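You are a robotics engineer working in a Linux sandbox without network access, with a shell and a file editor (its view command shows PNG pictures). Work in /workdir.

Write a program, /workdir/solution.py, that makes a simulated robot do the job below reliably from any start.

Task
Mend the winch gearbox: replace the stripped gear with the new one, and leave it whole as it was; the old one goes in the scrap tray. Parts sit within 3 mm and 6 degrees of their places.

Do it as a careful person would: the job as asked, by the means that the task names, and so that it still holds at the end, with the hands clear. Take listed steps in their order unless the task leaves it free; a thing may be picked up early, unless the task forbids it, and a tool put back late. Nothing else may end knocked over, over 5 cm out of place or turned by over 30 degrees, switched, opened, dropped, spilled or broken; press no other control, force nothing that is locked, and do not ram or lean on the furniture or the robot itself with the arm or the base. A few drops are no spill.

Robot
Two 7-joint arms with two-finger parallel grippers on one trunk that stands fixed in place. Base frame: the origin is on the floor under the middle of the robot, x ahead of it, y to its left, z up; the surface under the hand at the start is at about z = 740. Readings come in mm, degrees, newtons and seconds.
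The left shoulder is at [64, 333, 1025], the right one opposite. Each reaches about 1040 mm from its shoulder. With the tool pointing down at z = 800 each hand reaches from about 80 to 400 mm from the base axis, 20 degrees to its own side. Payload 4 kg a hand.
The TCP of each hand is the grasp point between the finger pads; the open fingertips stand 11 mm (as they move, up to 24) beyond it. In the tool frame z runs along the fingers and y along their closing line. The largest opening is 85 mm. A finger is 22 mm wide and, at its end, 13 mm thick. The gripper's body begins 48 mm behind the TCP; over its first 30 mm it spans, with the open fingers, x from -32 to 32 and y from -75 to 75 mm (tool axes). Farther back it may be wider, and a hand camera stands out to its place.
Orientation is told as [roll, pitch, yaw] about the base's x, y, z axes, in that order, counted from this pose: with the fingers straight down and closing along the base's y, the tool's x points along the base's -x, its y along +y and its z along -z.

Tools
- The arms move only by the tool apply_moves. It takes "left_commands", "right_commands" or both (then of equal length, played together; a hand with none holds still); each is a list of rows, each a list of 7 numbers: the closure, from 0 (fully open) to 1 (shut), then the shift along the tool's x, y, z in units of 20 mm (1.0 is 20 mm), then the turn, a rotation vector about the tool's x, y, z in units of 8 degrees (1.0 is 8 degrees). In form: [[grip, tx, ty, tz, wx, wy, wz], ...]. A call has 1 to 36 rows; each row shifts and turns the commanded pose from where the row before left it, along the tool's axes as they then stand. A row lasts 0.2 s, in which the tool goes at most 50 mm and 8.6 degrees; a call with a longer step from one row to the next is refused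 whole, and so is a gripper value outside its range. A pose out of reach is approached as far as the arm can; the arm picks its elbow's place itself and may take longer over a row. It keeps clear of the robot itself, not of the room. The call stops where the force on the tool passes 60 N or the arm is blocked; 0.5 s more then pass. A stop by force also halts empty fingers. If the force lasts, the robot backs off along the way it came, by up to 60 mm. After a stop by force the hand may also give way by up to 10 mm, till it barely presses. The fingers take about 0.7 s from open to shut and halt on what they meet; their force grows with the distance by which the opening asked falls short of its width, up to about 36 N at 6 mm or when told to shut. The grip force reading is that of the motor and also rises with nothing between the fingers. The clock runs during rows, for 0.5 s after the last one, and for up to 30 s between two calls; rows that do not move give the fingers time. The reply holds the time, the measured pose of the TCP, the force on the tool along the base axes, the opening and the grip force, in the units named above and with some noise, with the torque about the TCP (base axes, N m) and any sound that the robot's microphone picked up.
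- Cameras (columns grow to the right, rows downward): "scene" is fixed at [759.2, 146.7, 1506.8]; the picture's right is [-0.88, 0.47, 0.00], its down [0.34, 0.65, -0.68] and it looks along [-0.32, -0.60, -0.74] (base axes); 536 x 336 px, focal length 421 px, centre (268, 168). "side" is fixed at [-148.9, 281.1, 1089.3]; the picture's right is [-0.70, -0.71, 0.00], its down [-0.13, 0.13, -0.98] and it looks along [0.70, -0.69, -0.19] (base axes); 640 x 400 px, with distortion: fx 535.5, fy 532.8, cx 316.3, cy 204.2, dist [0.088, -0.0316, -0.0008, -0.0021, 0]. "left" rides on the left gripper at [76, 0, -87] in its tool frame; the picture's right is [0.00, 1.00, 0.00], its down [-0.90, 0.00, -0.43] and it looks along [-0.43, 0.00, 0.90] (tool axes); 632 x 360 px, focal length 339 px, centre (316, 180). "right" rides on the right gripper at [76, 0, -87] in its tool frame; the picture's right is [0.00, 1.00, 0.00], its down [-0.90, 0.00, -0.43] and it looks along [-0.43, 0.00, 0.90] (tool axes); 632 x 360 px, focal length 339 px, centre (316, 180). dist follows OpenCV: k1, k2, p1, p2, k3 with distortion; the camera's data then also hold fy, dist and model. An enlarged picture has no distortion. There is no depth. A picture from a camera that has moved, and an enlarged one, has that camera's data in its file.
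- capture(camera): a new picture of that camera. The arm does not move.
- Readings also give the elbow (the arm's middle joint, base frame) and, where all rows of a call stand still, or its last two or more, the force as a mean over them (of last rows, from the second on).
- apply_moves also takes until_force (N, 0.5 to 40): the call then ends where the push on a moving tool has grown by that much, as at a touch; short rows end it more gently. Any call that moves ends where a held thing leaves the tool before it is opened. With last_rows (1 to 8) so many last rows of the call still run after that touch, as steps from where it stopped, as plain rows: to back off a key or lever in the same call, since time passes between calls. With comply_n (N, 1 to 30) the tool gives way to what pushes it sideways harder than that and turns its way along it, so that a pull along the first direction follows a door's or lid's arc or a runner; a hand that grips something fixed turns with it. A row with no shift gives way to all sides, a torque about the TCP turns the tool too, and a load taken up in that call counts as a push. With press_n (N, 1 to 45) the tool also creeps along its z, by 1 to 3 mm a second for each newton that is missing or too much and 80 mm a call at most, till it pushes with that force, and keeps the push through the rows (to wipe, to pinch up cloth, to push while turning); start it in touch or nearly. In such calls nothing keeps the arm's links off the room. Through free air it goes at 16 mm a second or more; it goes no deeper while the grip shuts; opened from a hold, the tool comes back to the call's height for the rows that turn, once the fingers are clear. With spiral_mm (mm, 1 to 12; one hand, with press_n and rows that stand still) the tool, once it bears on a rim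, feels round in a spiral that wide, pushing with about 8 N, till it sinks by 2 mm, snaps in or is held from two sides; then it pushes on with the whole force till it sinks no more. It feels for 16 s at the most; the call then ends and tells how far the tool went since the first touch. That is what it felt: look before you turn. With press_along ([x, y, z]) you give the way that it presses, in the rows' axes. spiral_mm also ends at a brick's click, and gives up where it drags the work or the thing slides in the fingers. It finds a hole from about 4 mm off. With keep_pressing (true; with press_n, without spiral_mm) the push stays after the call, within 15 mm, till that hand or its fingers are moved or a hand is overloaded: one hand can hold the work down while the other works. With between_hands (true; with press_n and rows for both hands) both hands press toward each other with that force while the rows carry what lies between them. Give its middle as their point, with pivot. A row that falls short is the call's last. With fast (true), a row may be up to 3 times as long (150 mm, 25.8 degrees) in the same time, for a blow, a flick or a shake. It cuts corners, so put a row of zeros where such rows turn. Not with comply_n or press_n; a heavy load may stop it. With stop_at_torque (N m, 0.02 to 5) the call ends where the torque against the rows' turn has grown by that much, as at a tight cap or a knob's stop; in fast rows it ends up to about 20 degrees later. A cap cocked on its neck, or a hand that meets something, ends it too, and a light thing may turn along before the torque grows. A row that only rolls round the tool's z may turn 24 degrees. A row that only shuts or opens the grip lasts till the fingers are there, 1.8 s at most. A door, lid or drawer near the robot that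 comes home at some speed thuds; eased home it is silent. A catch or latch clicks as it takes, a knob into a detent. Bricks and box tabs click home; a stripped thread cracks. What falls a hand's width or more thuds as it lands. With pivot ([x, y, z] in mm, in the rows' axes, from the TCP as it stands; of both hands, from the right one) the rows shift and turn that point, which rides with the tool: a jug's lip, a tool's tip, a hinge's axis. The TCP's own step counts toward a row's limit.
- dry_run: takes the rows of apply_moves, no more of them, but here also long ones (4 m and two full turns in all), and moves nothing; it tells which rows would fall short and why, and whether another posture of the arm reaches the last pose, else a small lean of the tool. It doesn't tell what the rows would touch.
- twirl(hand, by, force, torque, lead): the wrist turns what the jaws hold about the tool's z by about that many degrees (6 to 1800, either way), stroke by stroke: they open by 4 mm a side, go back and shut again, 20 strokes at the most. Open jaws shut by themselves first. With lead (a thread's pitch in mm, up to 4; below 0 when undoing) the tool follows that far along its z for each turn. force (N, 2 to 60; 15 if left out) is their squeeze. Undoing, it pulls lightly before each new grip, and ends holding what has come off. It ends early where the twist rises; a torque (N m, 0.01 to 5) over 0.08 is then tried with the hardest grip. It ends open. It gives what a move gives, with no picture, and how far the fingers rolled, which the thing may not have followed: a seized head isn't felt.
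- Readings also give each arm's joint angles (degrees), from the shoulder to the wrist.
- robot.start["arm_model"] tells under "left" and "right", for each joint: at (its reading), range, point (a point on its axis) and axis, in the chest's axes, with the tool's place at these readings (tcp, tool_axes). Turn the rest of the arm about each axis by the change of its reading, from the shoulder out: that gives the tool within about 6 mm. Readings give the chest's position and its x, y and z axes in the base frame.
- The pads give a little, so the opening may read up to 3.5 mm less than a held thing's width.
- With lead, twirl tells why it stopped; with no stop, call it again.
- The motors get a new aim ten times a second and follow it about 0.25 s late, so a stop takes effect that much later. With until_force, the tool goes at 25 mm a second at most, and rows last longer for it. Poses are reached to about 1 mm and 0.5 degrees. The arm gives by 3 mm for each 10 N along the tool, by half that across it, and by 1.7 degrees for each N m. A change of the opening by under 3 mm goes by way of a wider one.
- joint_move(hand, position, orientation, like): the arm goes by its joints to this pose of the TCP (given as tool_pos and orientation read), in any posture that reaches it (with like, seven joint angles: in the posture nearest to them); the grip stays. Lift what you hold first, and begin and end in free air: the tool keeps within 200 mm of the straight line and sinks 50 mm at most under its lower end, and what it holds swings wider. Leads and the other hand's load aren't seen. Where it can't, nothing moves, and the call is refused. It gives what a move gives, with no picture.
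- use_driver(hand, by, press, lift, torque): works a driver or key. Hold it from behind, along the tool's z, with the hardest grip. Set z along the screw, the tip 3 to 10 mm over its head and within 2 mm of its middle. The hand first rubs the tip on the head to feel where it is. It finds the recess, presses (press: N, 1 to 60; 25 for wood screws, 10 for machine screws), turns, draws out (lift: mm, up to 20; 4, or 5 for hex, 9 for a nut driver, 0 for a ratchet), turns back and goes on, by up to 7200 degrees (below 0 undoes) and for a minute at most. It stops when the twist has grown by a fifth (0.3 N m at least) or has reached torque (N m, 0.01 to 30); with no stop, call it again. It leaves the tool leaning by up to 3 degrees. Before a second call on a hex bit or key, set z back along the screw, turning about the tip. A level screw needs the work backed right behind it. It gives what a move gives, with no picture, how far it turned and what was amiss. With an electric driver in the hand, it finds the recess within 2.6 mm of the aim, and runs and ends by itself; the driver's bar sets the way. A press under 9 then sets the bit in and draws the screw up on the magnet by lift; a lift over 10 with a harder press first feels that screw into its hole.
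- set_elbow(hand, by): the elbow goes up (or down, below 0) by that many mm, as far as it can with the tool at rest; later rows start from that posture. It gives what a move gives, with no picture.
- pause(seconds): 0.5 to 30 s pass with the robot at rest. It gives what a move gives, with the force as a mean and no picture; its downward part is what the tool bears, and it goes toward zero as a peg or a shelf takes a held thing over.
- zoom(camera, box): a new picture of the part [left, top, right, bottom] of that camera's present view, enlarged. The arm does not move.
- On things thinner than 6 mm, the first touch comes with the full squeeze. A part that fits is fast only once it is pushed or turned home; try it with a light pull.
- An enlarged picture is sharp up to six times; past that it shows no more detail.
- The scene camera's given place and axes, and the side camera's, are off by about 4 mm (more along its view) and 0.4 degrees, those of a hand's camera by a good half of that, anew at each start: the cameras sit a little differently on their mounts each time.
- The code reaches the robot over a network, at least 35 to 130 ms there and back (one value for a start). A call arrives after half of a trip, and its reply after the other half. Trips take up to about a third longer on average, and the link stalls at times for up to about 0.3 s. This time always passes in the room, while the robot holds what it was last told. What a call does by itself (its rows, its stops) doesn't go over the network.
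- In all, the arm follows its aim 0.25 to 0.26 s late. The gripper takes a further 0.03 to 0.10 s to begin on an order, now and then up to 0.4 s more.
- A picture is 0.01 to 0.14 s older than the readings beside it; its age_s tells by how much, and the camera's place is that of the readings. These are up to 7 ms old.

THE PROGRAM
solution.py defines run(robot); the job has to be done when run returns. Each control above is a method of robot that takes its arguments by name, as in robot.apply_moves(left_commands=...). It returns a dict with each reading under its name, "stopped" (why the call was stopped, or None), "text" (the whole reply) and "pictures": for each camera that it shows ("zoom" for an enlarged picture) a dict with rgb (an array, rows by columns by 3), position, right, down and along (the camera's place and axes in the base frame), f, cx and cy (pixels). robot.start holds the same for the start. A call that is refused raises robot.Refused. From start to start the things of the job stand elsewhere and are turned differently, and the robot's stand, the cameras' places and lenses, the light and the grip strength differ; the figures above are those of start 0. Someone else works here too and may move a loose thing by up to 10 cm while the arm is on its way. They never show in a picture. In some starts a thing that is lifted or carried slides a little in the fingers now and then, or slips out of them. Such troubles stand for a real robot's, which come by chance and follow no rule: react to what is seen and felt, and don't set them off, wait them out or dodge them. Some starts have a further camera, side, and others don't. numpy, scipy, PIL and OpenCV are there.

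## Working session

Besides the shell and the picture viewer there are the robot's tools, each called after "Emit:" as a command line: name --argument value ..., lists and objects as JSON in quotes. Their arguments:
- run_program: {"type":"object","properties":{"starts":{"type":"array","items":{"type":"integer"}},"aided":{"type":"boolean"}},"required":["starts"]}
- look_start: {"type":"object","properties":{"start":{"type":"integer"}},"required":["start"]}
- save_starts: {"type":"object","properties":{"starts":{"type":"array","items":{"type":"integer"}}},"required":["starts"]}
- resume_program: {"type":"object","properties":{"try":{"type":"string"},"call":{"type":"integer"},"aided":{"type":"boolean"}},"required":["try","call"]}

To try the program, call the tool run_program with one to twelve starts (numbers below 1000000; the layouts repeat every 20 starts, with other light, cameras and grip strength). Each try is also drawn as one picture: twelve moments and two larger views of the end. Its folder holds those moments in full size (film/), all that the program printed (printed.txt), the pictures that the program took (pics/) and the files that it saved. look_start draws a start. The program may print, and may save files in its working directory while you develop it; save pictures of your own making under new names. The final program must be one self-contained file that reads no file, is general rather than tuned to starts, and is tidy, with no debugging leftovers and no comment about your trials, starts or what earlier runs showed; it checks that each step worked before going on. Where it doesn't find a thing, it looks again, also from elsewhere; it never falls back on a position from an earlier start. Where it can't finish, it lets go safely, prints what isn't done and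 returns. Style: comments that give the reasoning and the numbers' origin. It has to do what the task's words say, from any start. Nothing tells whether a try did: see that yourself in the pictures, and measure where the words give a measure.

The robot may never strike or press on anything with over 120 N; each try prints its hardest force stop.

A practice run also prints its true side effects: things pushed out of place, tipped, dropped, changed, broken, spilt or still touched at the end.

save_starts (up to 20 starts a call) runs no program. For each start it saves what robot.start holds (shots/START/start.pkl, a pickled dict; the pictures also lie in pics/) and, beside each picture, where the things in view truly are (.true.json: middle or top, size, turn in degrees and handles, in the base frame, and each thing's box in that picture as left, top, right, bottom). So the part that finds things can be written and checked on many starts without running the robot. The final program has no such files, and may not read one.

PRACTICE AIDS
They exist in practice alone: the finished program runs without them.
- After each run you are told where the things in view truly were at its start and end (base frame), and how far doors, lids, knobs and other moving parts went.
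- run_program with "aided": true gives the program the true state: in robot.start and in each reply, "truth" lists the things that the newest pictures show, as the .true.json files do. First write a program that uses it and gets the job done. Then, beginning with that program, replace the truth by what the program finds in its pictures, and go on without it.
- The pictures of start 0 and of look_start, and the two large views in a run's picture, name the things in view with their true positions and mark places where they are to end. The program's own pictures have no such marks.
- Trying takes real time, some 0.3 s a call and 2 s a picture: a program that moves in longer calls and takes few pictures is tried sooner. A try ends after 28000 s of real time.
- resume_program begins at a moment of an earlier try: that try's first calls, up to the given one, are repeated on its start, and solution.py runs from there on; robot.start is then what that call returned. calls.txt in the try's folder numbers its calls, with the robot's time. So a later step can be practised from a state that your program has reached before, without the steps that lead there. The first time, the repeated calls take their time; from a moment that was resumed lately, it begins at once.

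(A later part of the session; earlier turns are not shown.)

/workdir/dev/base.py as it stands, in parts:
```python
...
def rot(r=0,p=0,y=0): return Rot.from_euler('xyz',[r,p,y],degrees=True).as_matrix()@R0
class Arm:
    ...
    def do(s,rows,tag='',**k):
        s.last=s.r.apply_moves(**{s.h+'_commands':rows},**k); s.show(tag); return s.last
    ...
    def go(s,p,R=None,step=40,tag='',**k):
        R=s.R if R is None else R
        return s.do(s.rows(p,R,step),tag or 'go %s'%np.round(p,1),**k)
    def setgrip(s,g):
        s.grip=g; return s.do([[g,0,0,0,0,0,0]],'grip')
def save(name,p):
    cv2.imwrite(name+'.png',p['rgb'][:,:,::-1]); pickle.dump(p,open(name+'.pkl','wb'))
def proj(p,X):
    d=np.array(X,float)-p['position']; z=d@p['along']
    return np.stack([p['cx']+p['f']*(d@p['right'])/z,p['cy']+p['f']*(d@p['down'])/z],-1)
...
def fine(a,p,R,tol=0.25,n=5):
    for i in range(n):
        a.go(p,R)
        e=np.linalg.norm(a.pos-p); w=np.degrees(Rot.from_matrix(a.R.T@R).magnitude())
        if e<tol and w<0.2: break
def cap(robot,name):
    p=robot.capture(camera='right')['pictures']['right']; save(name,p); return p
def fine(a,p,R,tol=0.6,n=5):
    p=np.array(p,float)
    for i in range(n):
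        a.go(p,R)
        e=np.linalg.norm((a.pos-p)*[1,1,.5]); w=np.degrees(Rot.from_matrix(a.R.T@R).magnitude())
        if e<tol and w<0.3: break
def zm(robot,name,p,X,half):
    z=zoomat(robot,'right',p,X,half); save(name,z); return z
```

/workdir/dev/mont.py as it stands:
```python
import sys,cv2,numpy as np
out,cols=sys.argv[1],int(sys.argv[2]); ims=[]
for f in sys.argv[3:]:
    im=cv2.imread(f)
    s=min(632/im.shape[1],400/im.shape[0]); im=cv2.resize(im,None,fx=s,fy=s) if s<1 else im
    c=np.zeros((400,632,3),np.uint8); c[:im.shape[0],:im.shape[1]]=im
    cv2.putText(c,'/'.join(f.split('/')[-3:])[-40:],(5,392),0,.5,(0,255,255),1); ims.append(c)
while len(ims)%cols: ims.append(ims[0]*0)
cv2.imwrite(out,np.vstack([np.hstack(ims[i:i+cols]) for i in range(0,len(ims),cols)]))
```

View /tmp/m.png

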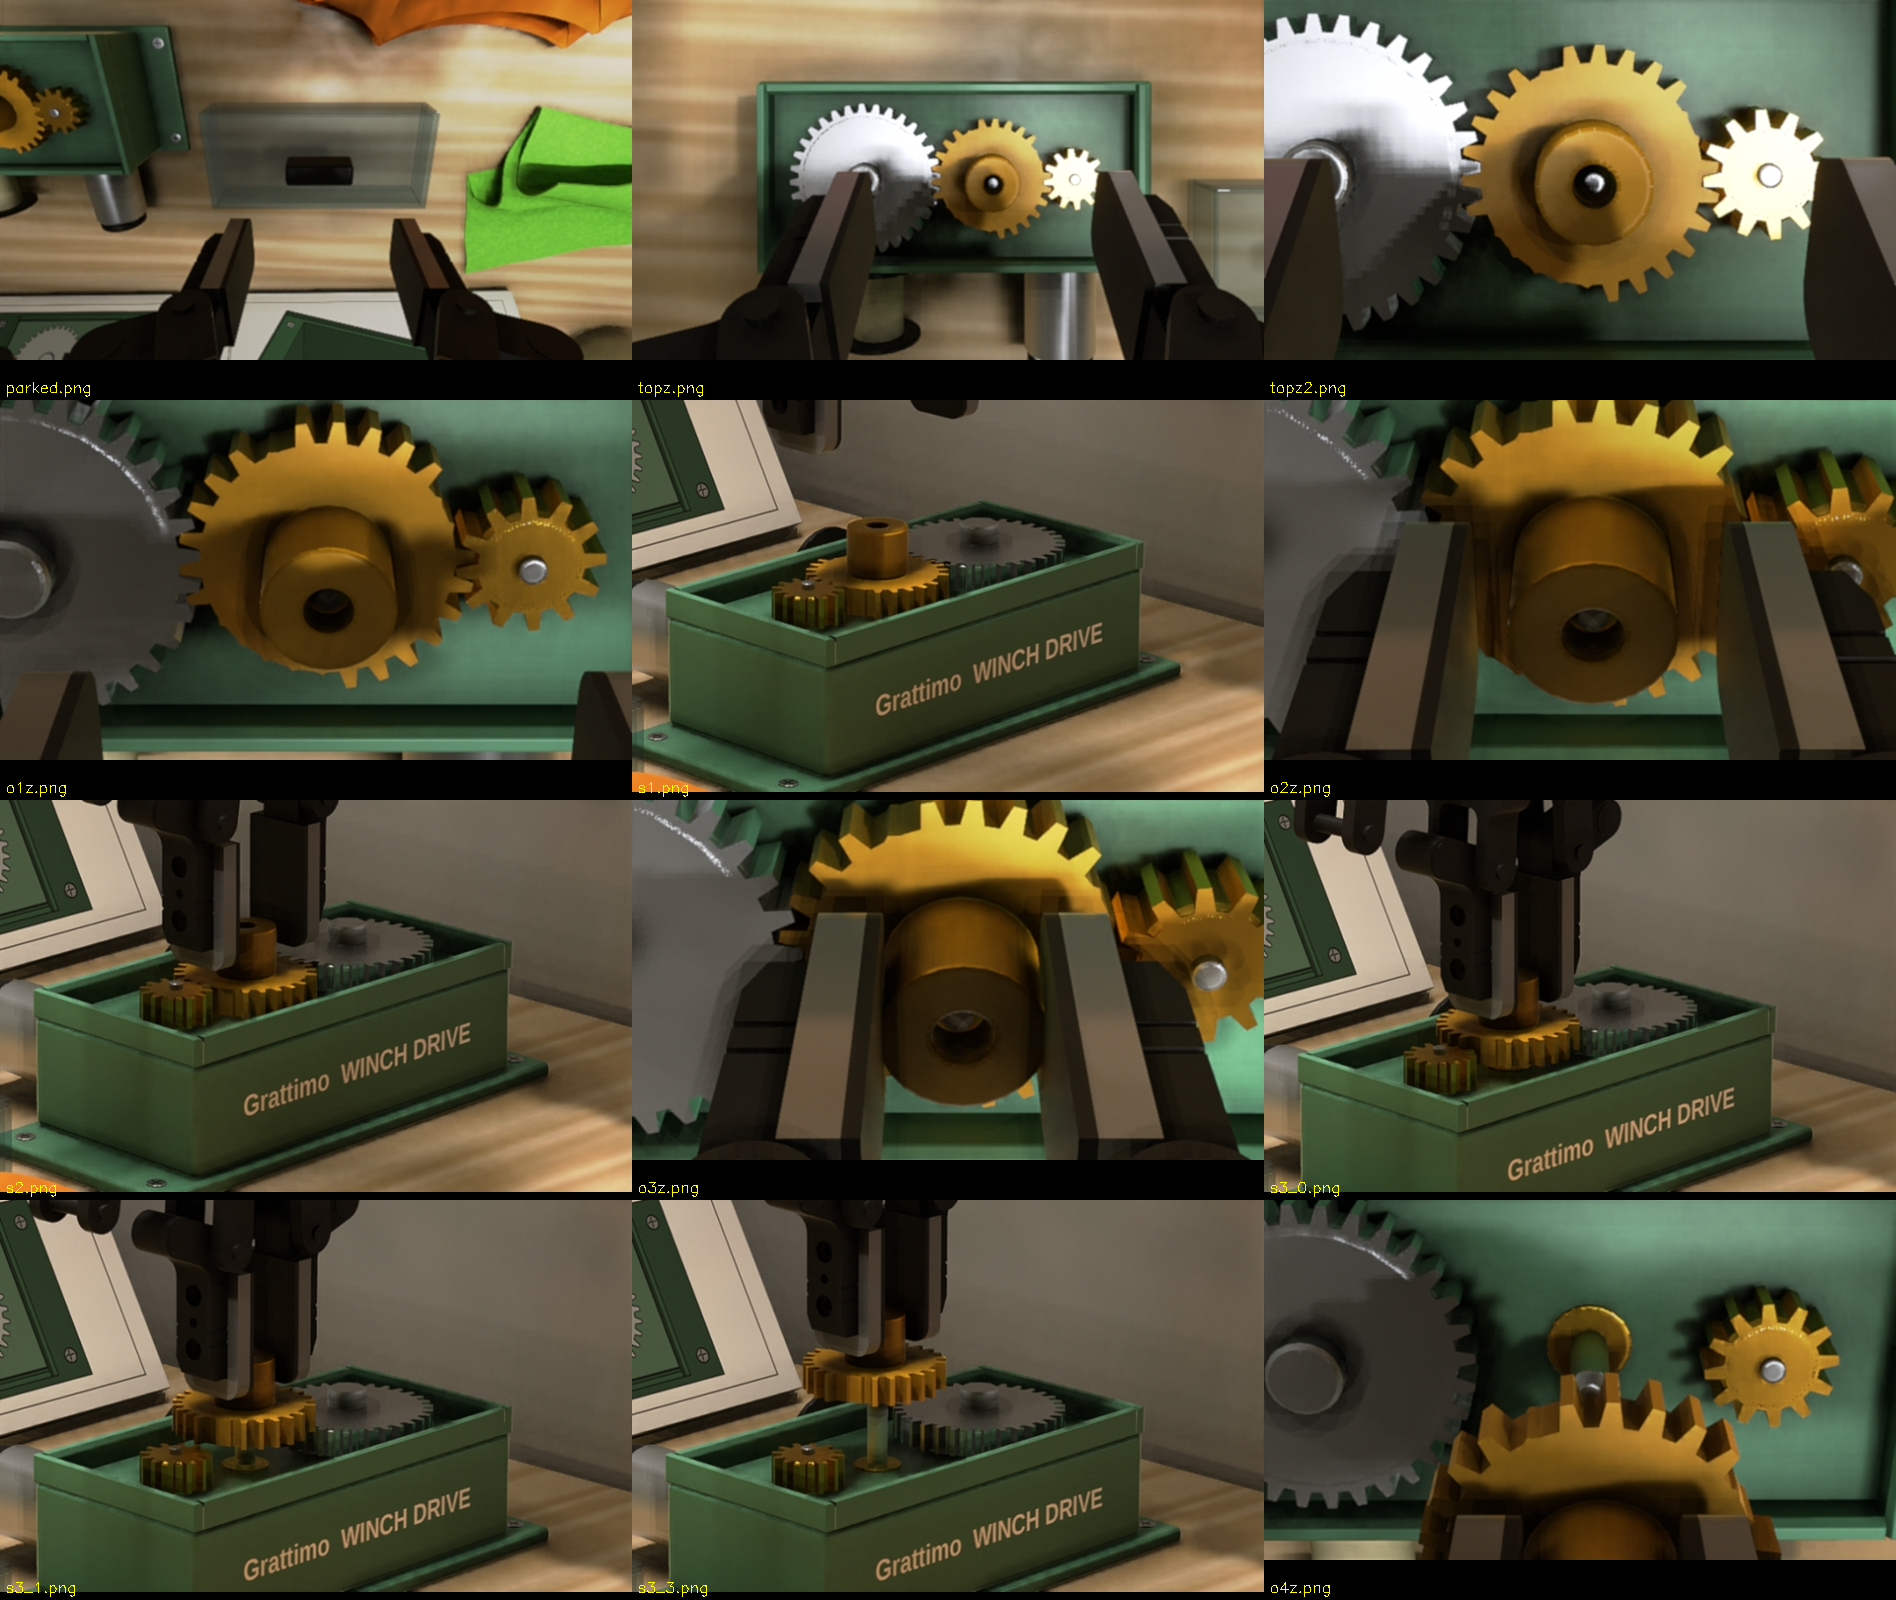

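View /tmp/m2.png

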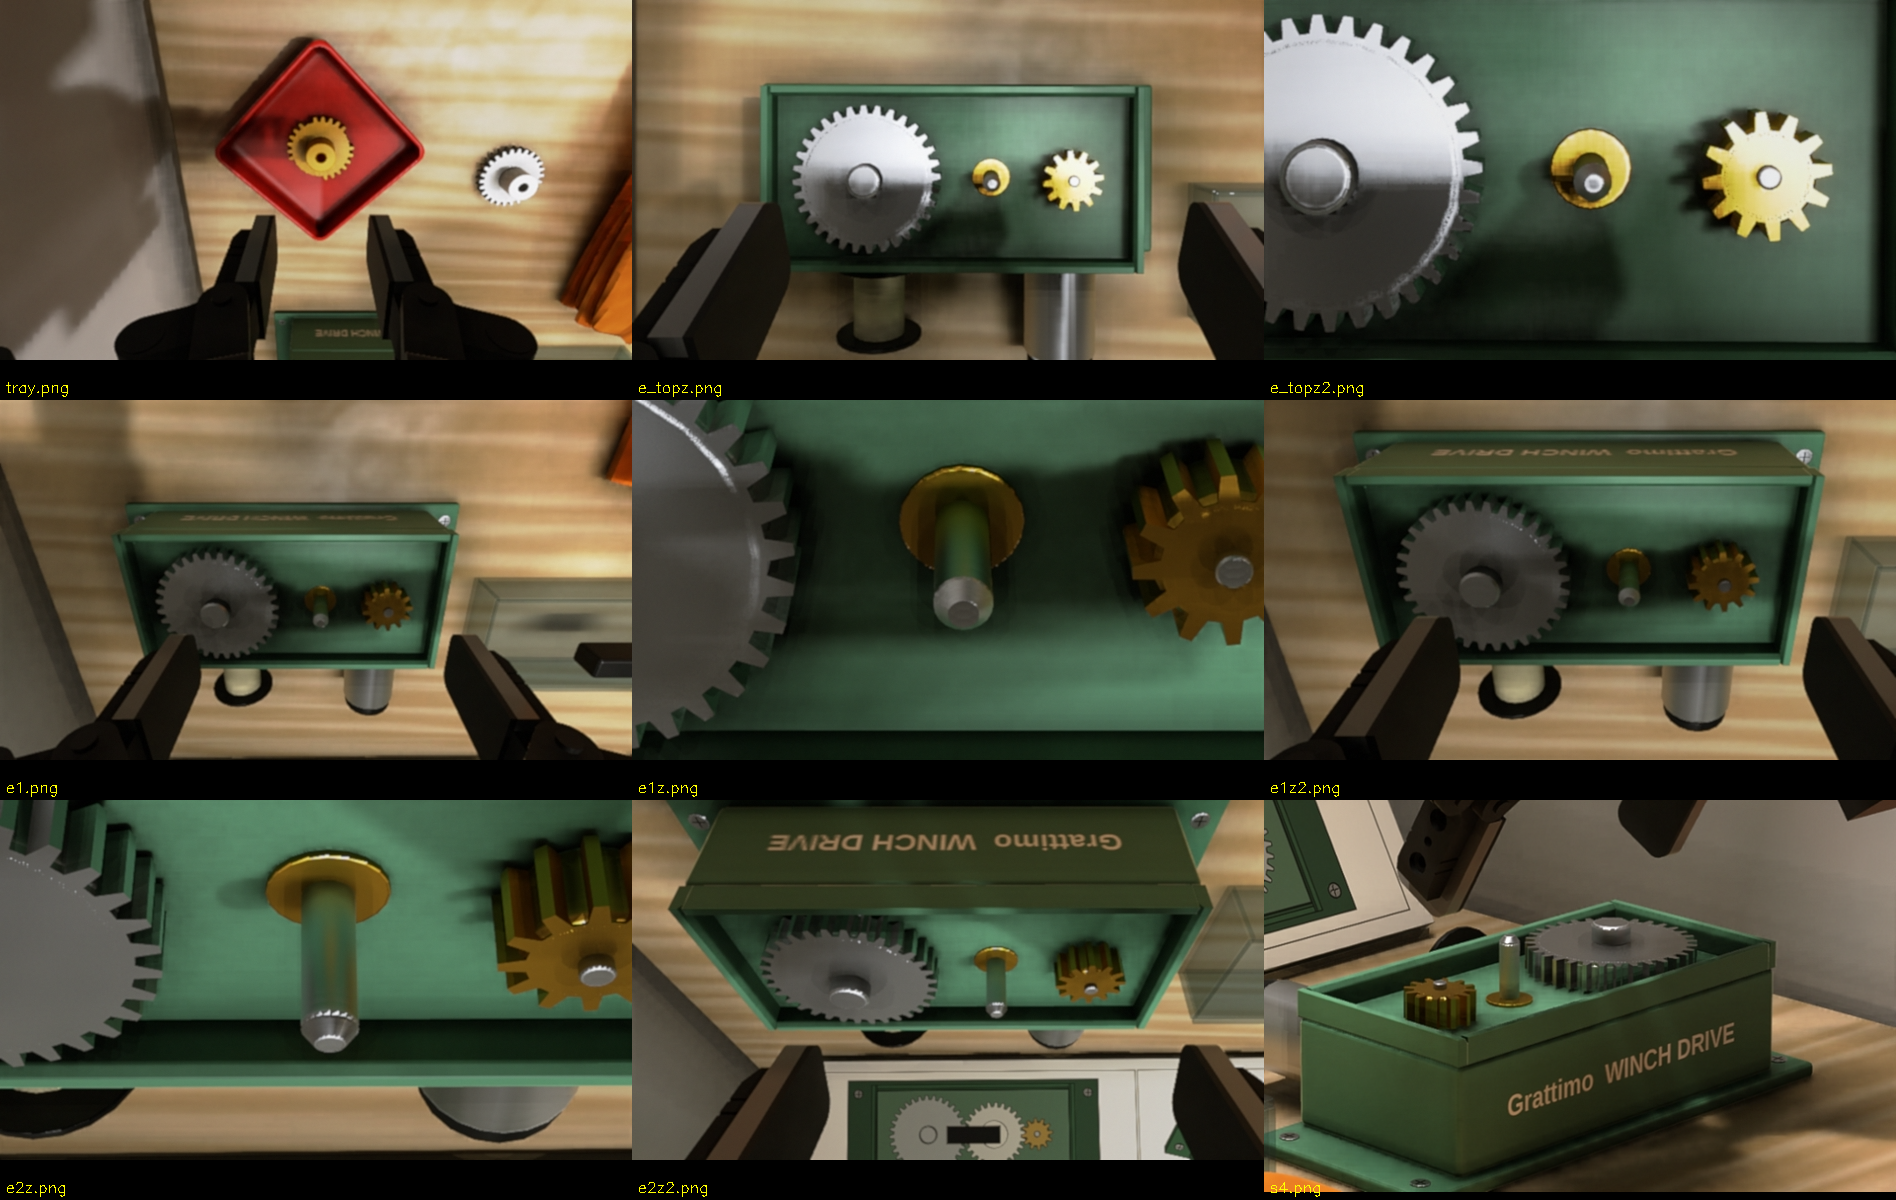

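```bash
cd /workdir; cat dev/base.py > solution.py; cat >> solution.py <<'E'
def run(robot):
    a=Arm(robot); a.grip=0.6
    N=np.array([376,-360,751.]); S=np.array([538,-428,790.])
    a.go([376,-360,850],rot())
    fine(a,[376,-360,805],rot())
    p=cap(robot,'n1'); zm(robot,'n1z',p,N,60)
    fine(a,[376,-360,775],rot())
    p=cap(robot,'n2'); zm(robot,'n2z',p,N,70)
    a.setgrip(1.0)
    p=cap(robot,'n3'); zm(robot,'n3z',p,N,70)
    a.go([376,-360,860],rot(),step=15)
    p=cap(robot,'n4'); zm(robot,'n4z',p,a.pos-[0,0,24],70)
    a.go([538,-428,860],rot(),step=25)
    fine(a,[538,-428,838],rot())
    p=cap(robot,'i1'); zm(robot,'i1z',p,a.pos-[0,0,35],90)
    save('s1',robot.zoom(camera='side',box=[290,225,380,285])['pictures']['zoom'])
    a.go([538,-428,810],rot(),step=2,until_force=5,tag='ins')
    p=cap(robot,'i2'); zm(robot,'i2z',p,a.pos-[0,0,27],110)
    save('s2',robot.zoom(camera='side',box=[290,225,380,285])['pictures']['zoom'])
    for i in range(8):
        a.do([[1,0,0,0,0,0,-0.125]]*2,'turn',press_n=5)
        p=cap(robot,'j%d'%i); zm(robot,'j%dz'%i,p,a.pos-[0,0,27],110)
    save('s3',robot.zoom(camera='side',box=[290,225,380,285])['pictures']['zoom'])
    a.setgrip(0.68)
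    a.go([538,-428,850],rot(),step=10)
    p=cap(robot,'k'); zm(robot,'kz',p,S,110)
E
```

```text
(no output)
```

Emit:
resume_program --try "005_start0" --call 82 --aided true

```text
start 0: the program ran to its end; ended at 93 s after 59 calls; force stops 0; side effects: none; picture: runs/006_start0/film.png
truly, at the start (base frame, mm): new gear middle [376.0, -360.0, 751.0], turned 163.0 degrees; gearbox cover middle [538.0, -442.0, 800.0], turned -90.0 degrees; stripped gear middle [538.0, -428.0, 790.0], turned -90.0 degrees; scrap tray top [353.0, -489.0, 744.0], turned 45.0 degrees; folded orange t-shirt middle [405.0, -202.0, 771.0], turned -89.0 degrees; microfiber cloth middle [594.0, -54.0, 759.0]; scrap tray middle [353.0, -489.0, 751.0], turned 45.0 degrees; folded orange t-shirt middle [408.0, -198.0, 750.0], turned -91.0 degrees; scrap cup middle [758.0, -38.0, 770.0], turned -100.0 degrees
truly, at the end (base frame, mm): new gear middle [538.0, -429.0, 790.0], turned 174.0 degrees; gearbox cover middle [573.0, -277.0, 762.0], turned -90.0 degrees; stripped gear middle [354.0, -489.0, 755.0], turned -90.0 degrees; scrap tray top [353.0, -489.0, 744.0], turned 45.0 degrees; scrap tray middle [353.0, -489.0, 751.0], turned 45.0 degrees; gearbox leaflet middle [786.0, -339.0, 873.0], turned -89.0 degrees; folded orange t-shirt middle [405.0, -202.0, 771.0], turned -89.0 degrees; folded orange t-shirt middle [408.0, -198.0, 750.0], turned -91.0 degrees; microfiber cloth middle [594.0, -54.0, 759.0]; scrap cup middle [758.0, -38.0, 770.0], turned -100.0 degrees
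775.] t 70.8 [377.3, -360.4, 774.6] [-0.4, -0.1, 0.0] F [0.4, 0.0, -1.2] T [0.01, 0.01, 0.01] gap 34.5 0.1 stop None pics []
go [ 376. -360.  775.] t 71.5 [376.3, -359.9, 774.4] [0.1, -0.3, 0.0] F [-0.4, 0.0, -0.3] T [0.01, -0.03, 0.02] gap 34.5 0.1 stop None pics []
go [ 376. -360.  775.] t 72.3 [375.9, -360.5, 774.8] [-0.1, 0.3, 0.0] F [0.0, 0.7, -0.3] T [0.0, -0.04, -0.01] gap 34.5 0.1 stop None pics []
grip t 73.6 [376.0, -360.6, 774.9] [-0.1, 0.3, 0.0] F [-0.4, 0.5, -0.1] T [0.02, 0.0, 0.02] gap 17.0 35.9 stop None pics []
go [ 376 -360  860] t 75.5 [374.9, -360.9, 860.2] [0.0, 0.0, 0.1] F [0.5, 0.2, 0.0] T [0.02, 0.02, 0.04] gap 17.0 35.7 stop None pics []
go [ 538 -428  860] t 77.8 [540.5, -425.6, 861.9] [0.0, 0.0, 0.1] F [0.3, -0.3, -0.1] T [0.04, -0.06, -0.05] gap 17.0 35.6 stop None pics []
go [ 538. -428.  838.] t 78.6 [537.9, -428.3, 837.5] [0.0, 0.0, 0.0] F [-0.3, -0.6, -0.2] T [0.04, 0.0, 0.0] gap 17.0 35.5 stop None pics []
ins t 81.3 [537.4, -429.0, 822.2] [0.3, -0.4, 0.1] F [2.0, 1.9, -0.8] T [0.09, -0.05, -0.04] gap 17.0 35.9 stop stopped in row 10 (right hand): the force on the tool changed by as much as was asked; the commanded pose now lies on the row's line, as far along as the tool got pics []
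turn t 82.5 [537.2, -428.9, 818.5] [0.2, -0.6, 2.0] F [3.1, 3.2, -0.2] T [0.07, -0.09, -0.01] gap 17.0 35.6 stop None pics []
turn t 83.6 [537.3, -428.9, 814.7] [0.3, -0.6, 3.9] F [3.5, 2.5, -0.5] T [0.04, -0.04, 0.04] gap 17.0 36.2 stop None pics []
turn t 84.7 [537.4, -429.1, 813.6] [0.4, -0.4, 5.9] F [1.9, 3.0, 3.7] T [0.08, -0.03, -0.01] gap 17.0 36.0 stop None pics []
turn t 85.8 [537.5, -429.1, 813.6] [0.3, -0.3, 7.9] F [2.3, 2.9, 4.8] T [0.08, -0.05, 0.0] gap 17.0 36.2 stop None pics []
turn t 86.9 [537.5, -429.1, 813.6] [0.1, -0.5, 9.9] F [1.4, 2.9, 4.4] T [0.04, -0.01, -0.01] gap 17.0 35.5 stop None pics []
turn t 88.0 [537.5, -429.1, 813.6] [0.2, -0.4, 11.8] F [2.0, 3.0, 6.2] T [0.06, 0.01, -0.04] gap 17.0 35.7 stop None pics []
turn t 89.2 [537.4, -429.1, 813.6] [0.1, -0.6, 13.6] F [2.9, 2.4, 3.9] T [0.05, -0.02, -0.01] gap 17.0 35.5 stop None pics []
turn t 90.3 [537.5, -429.1, 813.6] [0.2, -0.4, 15.5] F [2.1, 2.8, 5.8] T [0.08, -0.02, 0.01] gap 17.0 35.5 stop None pics []
grip t 92.0 [537.4, -429.1, 813.6] [0.2, -0.4, 15.6] F [-0.2, -0.5, 0.1] T [0.0, 0.02, -0.02] gap 26.6 0.1 stop None pics []
go [ 538 -428  850] t 93.3 [537.2, -428.4, 845.9] [-0.4, 0.3, 0.4] F [0.4, 0.0, -0.3] T [-0.01, -0.02, 0.0] gap 26.6 0.1 stop None pics []
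```

```bash
cd /workdir/runs/006*; cut -c1-170 printed.txt; python3 ../../dev/mont.py /tmp/m.png 3 n1z.png n2z.png n3z.png n4z.png i1z.png s1.png i2z.png s2.png j1z.png j4z.png j7z.png kz.png
```

```text
go [ 376 -360  850] t 64.3 [376.4, -360.7, 851.1] [-0.1, -0.1, 0.0] F [0.2, 0.6, 1.0] T [-0.01, -0.04, -0.02] gap 34.5 0.1 stop None pics []
go [ 376. -360.  805.] t 65.3 [377.0, -359.7, 803.7] [0.2, 0.2, 0.0] F [0.5, -0.2, 0.1] T [0.04, 0.06, 0.01] gap 34.5 0.0 stop None pics []
go [ 376. -360.  805.] t 66.1 [376.1, -360.1, 804.1] [0.3, 0.1, 0.0] F [0.3, -0.5, 0.1] T [0.01, -0.03, 0.0] gap 34.5 0.1 stop None pics []
go [ 376. -360.  805.] t 66.8 [375.2, -359.8, 805.4] [-0.4, -0.1, 0.0] F [0.0, -0.1, -0.1] T [-0.02, -0.05, 0.04] gap 34.5 0.1 stop None pics []
go [ 376. -360.  805.] t 67.6 [377.0, -359.3, 804.2] [0.3, 0.1, 0.0] F [0.2, -0.6, -0.2] T [0.03, -0.02, 0.01] gap 34.5 0.0 stop None pics []
go [ 376. -360.  805.] t 68.3 [376.4, -360.1, 805.2] [-0.4, -0.1, 0.0] F [0.4, -0.1, 1.4] T [0.03, 0.03, 0.01] gap 34.5 0.0 stop None pics []
go [ 376. -360.  775.] t 69.3 [373.3, -358.1, 777.0] [0.2, 0.1, 0.0] F [0.0, 0.3, 0.8] T [-0.03, 0.0, -0.01] gap 34.5 0.0 stop None pics []
go [ 376. -360.  775.] t 70.0 [376.1, -360.9, 774.4] [0.3, 0.1, 0.1] F [0.5, -0.1, 0.4] T [0.0, 0.03, 0.01] gap 34.5 0.1 stop None pics []
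go [ 376. -360.  775.] t 70.8 [377.3, -360.4, 774.6] [-0.4, -0.1, 0.0] F [0.4, 0.0, -1.2] T [0.01, 0.01, 0.01] gap 34.5 0.1 stop None pics []
go [ 376. -360.  775.] t 71.5 [376.3, -359.9, 774.4] [0.1, -0.3, 0.0] F [-0.4, 0.0, -0.3] T [0.01, -0.03, 0.02] gap 34.5 0.1 stop None pics []
go [ 376. -360.  775.] t 72.3 [375.9, -360.5, 774.8] [-0.1, 0.3, 0.0] F [0.0, 0.7, -0.3] T [0.0, -0.04, -0.01] gap 34.5 0.1 stop None pics []
grip t 73.6 [376.0, -360.6, 774.9] [-0.1, 0.3, 0.0] F [-0.4, 0.5, -0.1] T [0.02, 0.0, 0.02] gap 17.0 35.9 stop None pics []
go [ 376 -360  860] t 75.5 [374.9, -360.9, 860.2] [0.0, 0.0, 0.1] F [0.5, 0.2, 0.0] T [0.02, 0.02, 0.04] gap 17.0 35.7 stop None pics []
go [ 538 -428  860] t 77.8 [540.5, -425.6, 861.9] [0.0, 0.0, 0.1] F [0.3, -0.3, -0.1] T [0.04, -0.06, -0.05] gap 17.0 35.6 stop None pics []
go [ 538. -428.  838.] t 78.6 [537.9, -428.3, 837.5] [0.0, 0.0, 0.0] F [-0.3, -0.6, -0.2] T [0.04, 0.0, 0.0] gap 17.0 35.5 stop None pics []
ins t 81.3 [537.4, -429.0, 822.2] [0.3, -0.4, 0.1] F [2.0, 1.9, -0.8] T [0.09, -0.05, -0.04] gap 17.0 35.9 stop stopped in row 10 (right hand): the force on the tool chan
turn t 82.5 [537.2, -428.9, 818.5] [0.2, -0.6, 2.0] F [3.1, 3.2, -0.2] T [0.07, -0.09, -0.01] gap 17.0 35.6 stop None pics []
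turn t 83.6 [537.3, -428.9, 814.7] [0.3, -0.6, 3.9] F [3.5, 2.5, -0.5] T [0.04, -0.04, 0.04] gap 17.0 36.2 stop None pics []
turn t 84.7 [537.4, -429.1, 813.6] [0.4, -0.4, 5.9] F [1.9, 3.0, 3.7] T [0.08, -0.03, -0.01] gap 17.0 36.0 stop None pics []
turn t 85.8 [537.5, -429.1, 813.6] [0.3, -0.3, 7.9] F [2.3, 2.9, 4.8] T [0.08, -0.05, 0.0] gap 17.0 36.2 stop None pics []
turn t 86.9 [537.5, -429.1, 813.6] [0.1, -0.5, 9.9] F [1.4, 2.9, 4.4] T [0.04, -0.01, -0.01] gap 17.0 35.5 stop None pics []
turn t 88.0 [537.5, -429.1, 813.6] [0.2, -0.4, 11.8] F [2.0, 3.0, 6.2] T [0.06, 0.01, -0.04] gap 17.0 35.7 stop None pics []
turn t 89.2 [537.4, -429.1, 813.6] [0.1, -0.6, 13.6] F [2.9, 2.4, 3.9] T [0.05, -0.02, -0.01] gap 17.0 35.5 stop None pics []
turn t 90.3 [537.5, -429.1, 813.6] [0.2, -0.4, 15.5] F [2.1, 2.8, 5.8] T [0.08, -0.02, 0.01] gap 17.0 35.5 stop None pics []
grip t 92.0 [537.4, -429.1, 813.6] [0.2, -0.4, 15.6] F [-0.2, -0.5, 0.1] T [0.0, 0.02, -0.02] gap 26.6 0.1 stop None pics []
go [ 538 -428  850] t 93.3 [537.2, -428.4, 845.9] [-0.4, 0.3, 0.4] F [0.4, 0.0, -0.3] T [-0.01, -0.02, 0.0] gap 26.6 0.1 stop None pics []
```

View /tmp/m.png

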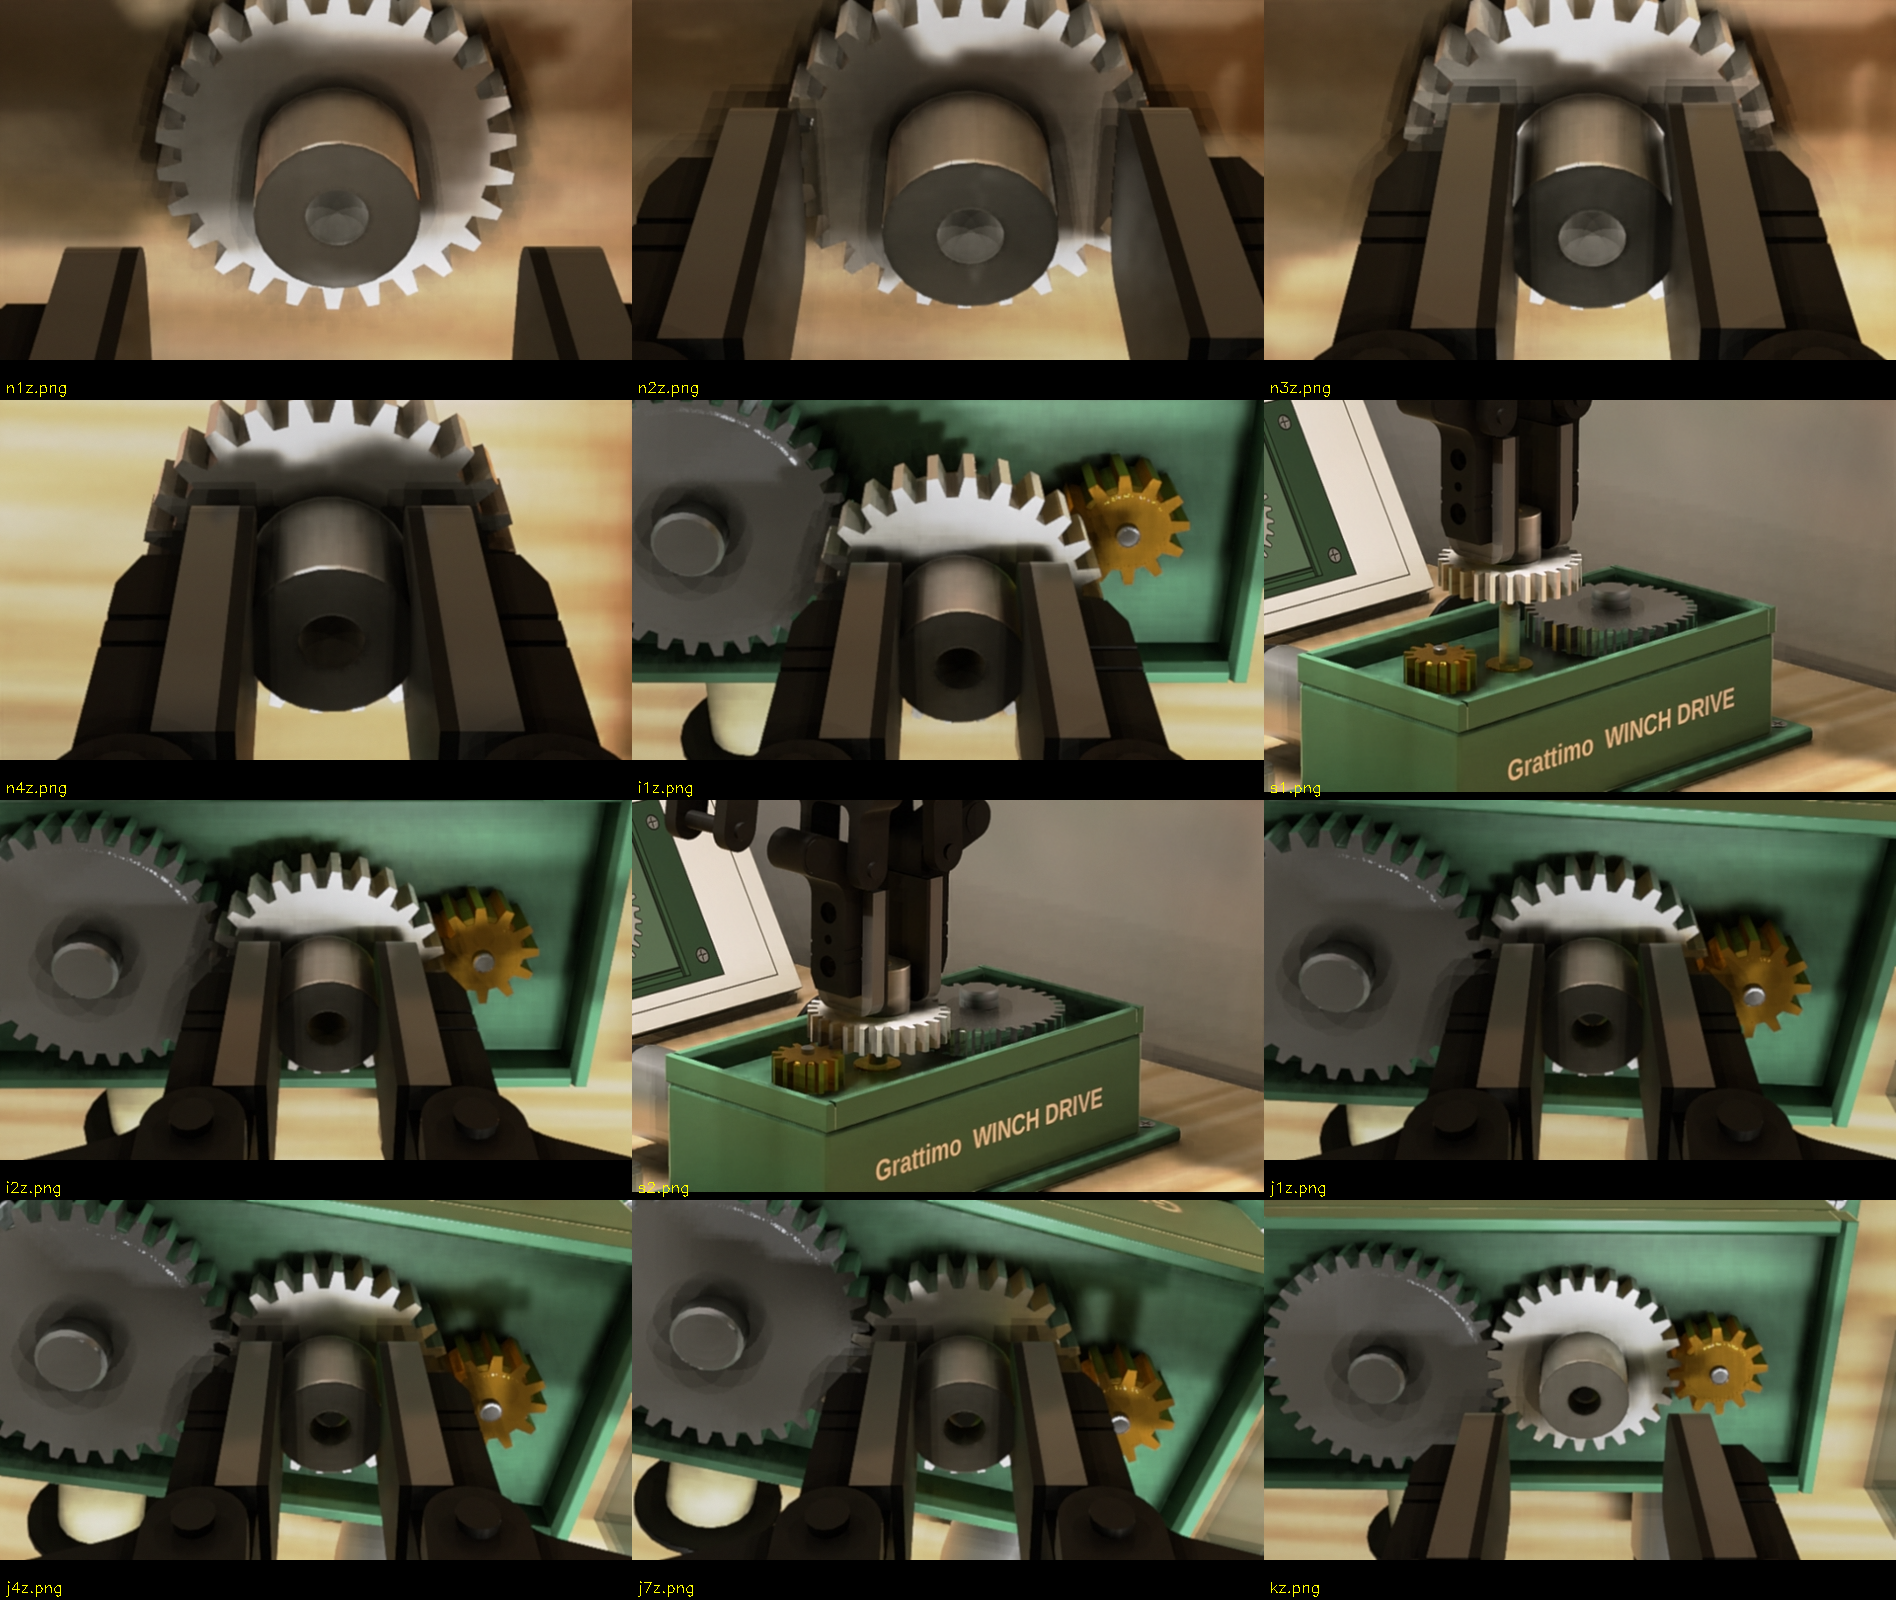

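```bash
cd /workdir; cat > dev/geo.py <<'E'
import numpy as np, cv2, pickle, sys
sys.path.insert(0,'/workdir/dev')
from base import *
def load(f): return pickle.load(open(f+'.pkl','rb'))
def rect(p,c,z,hx,hy,res):
    ys=np.arange(-hy,hy,res)+c[1]; xs=np.arange(-hx,hx,res)+c[0]
    X=np.stack([*np.meshgrid(xs,ys,indexing='ij'),np.full((len(xs),len(ys)),z)],-1)
    uv=(proj(p,X)-0.5).astype(np.float32)
    return cv2.remap(p['rgb'],uv[...,0],uv[...,1],cv2.INTER_CUBIC)
def grid(im,c,hx,hy,res,step=5):
    im=np.ascontiguousarray(im[:,:,::-1])
    for x in np.arange(-int(hx/step)*step,hx,step):
        v=int(round((x+hx)/res)); cv2.line(im,(0,v),(12,v),(0,255,255),1); cv2.putText(im,str(x),(14,v+4),0,.35,(0,255,255),1)
        for y in np.arange(-int(hy/step)*step,hy,step):
            im[v%im.shape[0],int(round((y+hy)/res))%im.shape[1]]=(255,0,255)
            cv2.circle(im,(int(round((y+hy)/res)),v),1,(255,0,255),-1)
    for y in np.arange(-int(hy/step)*step,hy,step):
        u=int(round((y+hy)/res)); cv2.line(im,(u,0),(u,12),(0,255,255),1); cv2.putText(im,str(y),(u-8,24),0,.35,(0,255,255),1)
    return im
E
cat > /tmp/a.py <<'E'
import sys; sys.path.insert(0,'/workdir/dev')
from geo import *
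c=(538,-442)
a=grid(rect(load('runs/005_start0/e_topz'),c,787,40,80,.1),c,40,80,.1)
b=grid(rect(load('runs/005_start0/e1z2'),c,787,40,80,.1),c,40,80,.1)
cv2.imwrite('/tmp/m.png',np.vstack([a,b]))
for n in ['e_top','e_topz','e_topz2','e1','e1z']:
    p=load('runs/005_start0/'+n); print(n,p['f'],p['cx'],p['cy'],p['rgb'].shape,p['position'],p['along'])
E
python3 /tmp/a.py
```

```text
e_top 339.3 316.0 180.0 (360, 632, 3) [ 512.2 -431.7  981.9] [ 0.009  -0.0072 -0.9999]
e_topz 542.9 341.6 115.2 (360, 632, 3) [ 512.1 -431.8  981.8] [ 0.0088 -0.0073 -0.9999]
e_topz2 1163.3 288.6 34.3 (360, 632, 3) [ 511.7 -431.9  981.6] [ 0.0079 -0.0073 -0.9999]
e1 339.3 316.0 180.0 (360, 632, 3) [ 460.3 -428.7  916.8] [ 4.322e-01 -7.000e-04 -9.018e-01]
e1z 1357.1 312.0 40.0 (360, 632, 3) [ 460.3 -428.7  916.7] [ 4.322e-01 -7.000e-04 -9.018e-01]
```

View /tmp/m.png

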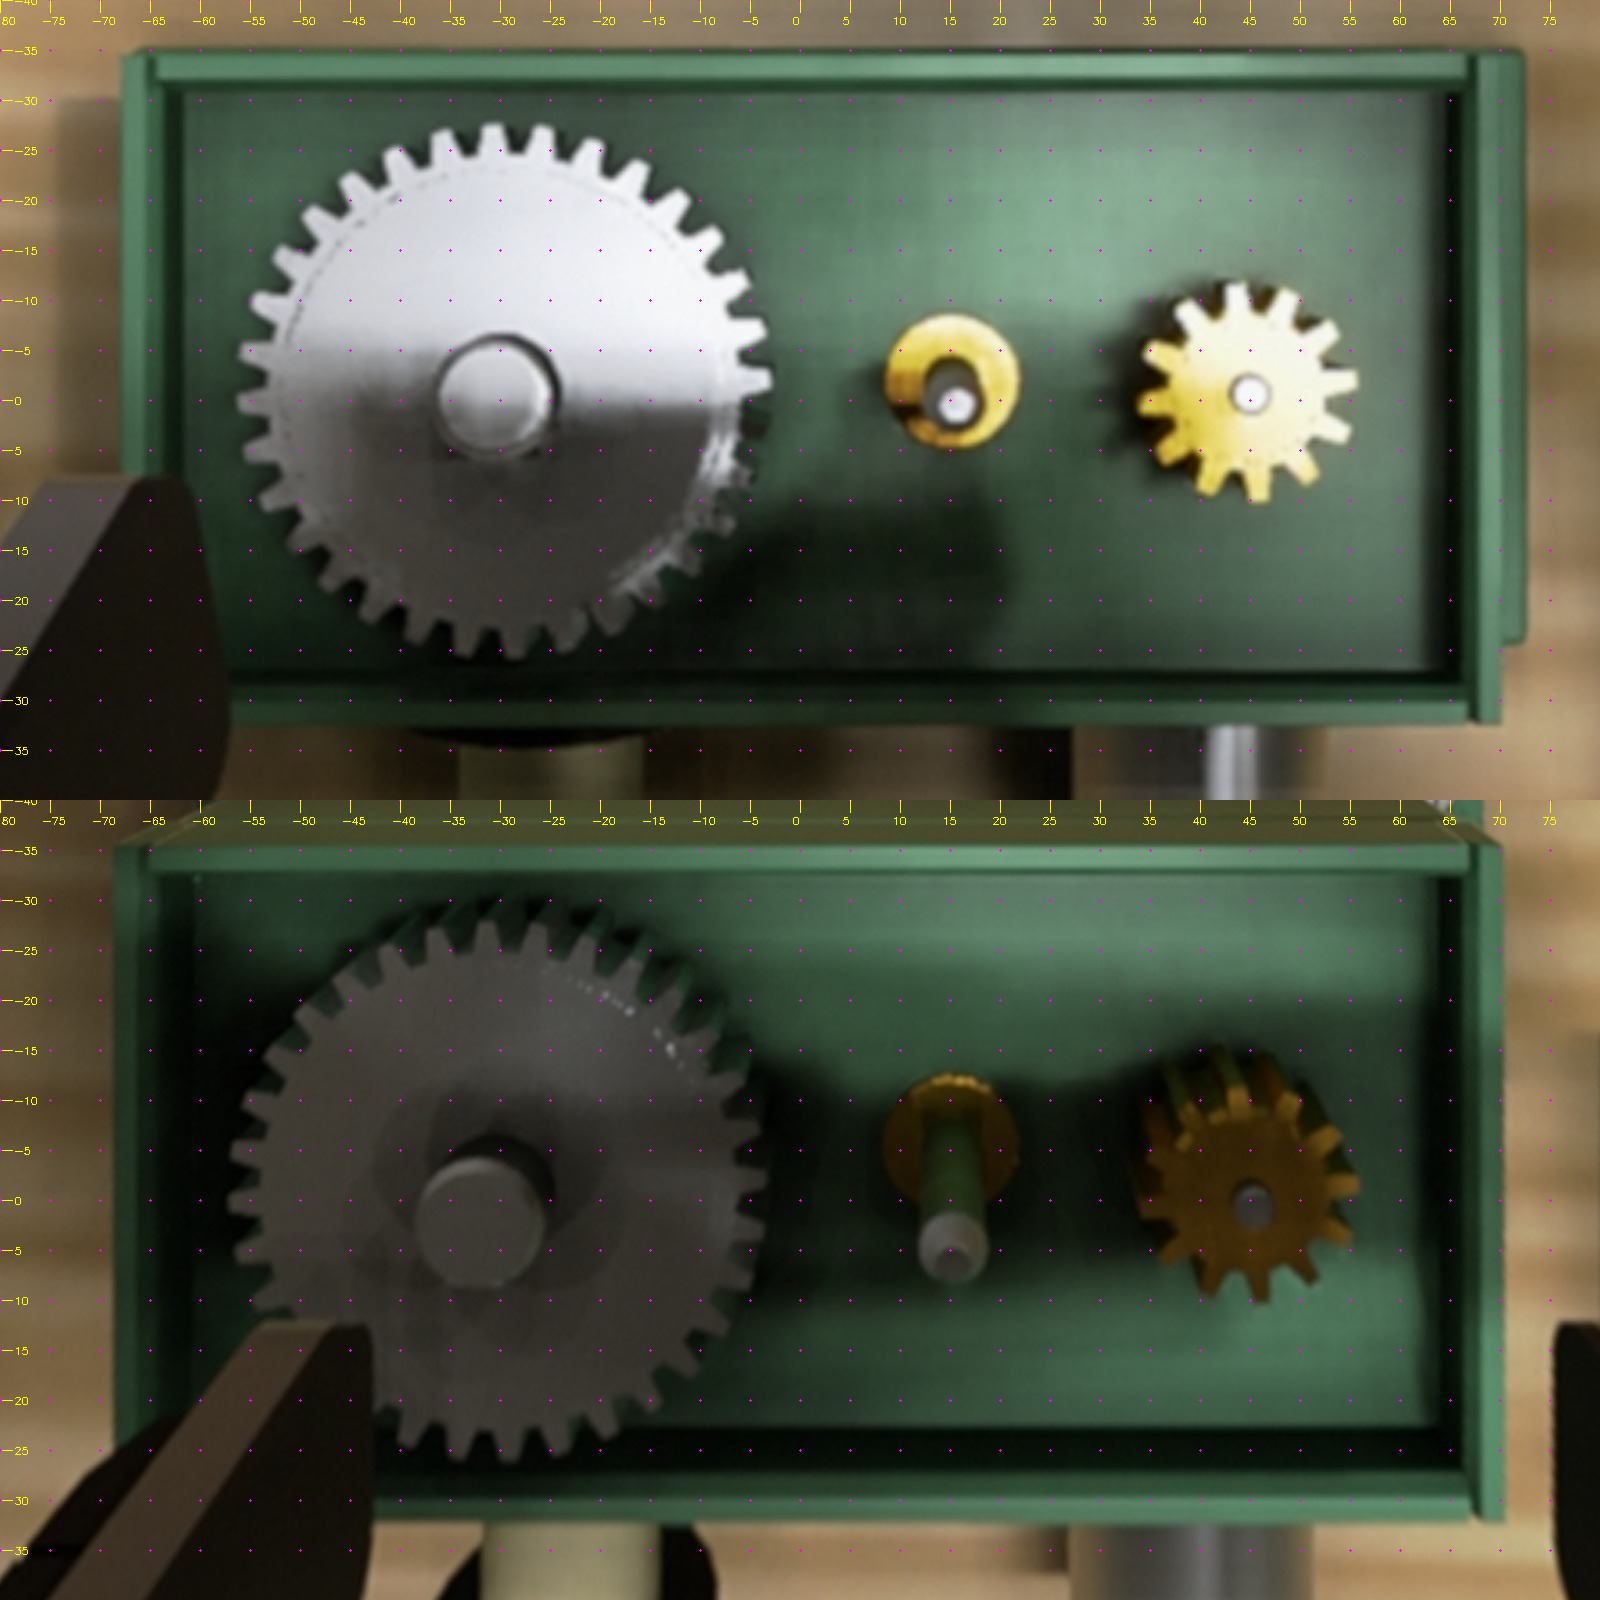

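```bash
cd /workdir; cat dev/base.py > solution.py; cat >> solution.py <<'E'
def run(robot):
    a=Arm(robot)
    for g,yaw,pit in [(0,0,0),(0.6,0,0),(0.8,0,0),(0.6,-30,0),(0.6,-55,0),(0.6,30,0),(0.6,60,0),(0.6,90,0)]:
        a.grip=g
        sh=a.show; a.show=lambda t='':None
        a.go([450,-470,800+30],rot(0,pit,yaw))
        a.show=sh
        a.go([450,-640,830],rot(0,pit,yaw),step=8,until_force=3,tag='wall g%s yaw%s'%(g,yaw))
        print(a.last['right_joint angles'],a.last['right_elbow'])
        save('w%d_%d'%(g*10,yaw),robot.capture(camera='side')['pictures']['side'])
        a.show=lambda t='':None
        a.go([450,-470,830],rot(0,pit,yaw))
        a.show=sh
E
```

```text
(no output)
```

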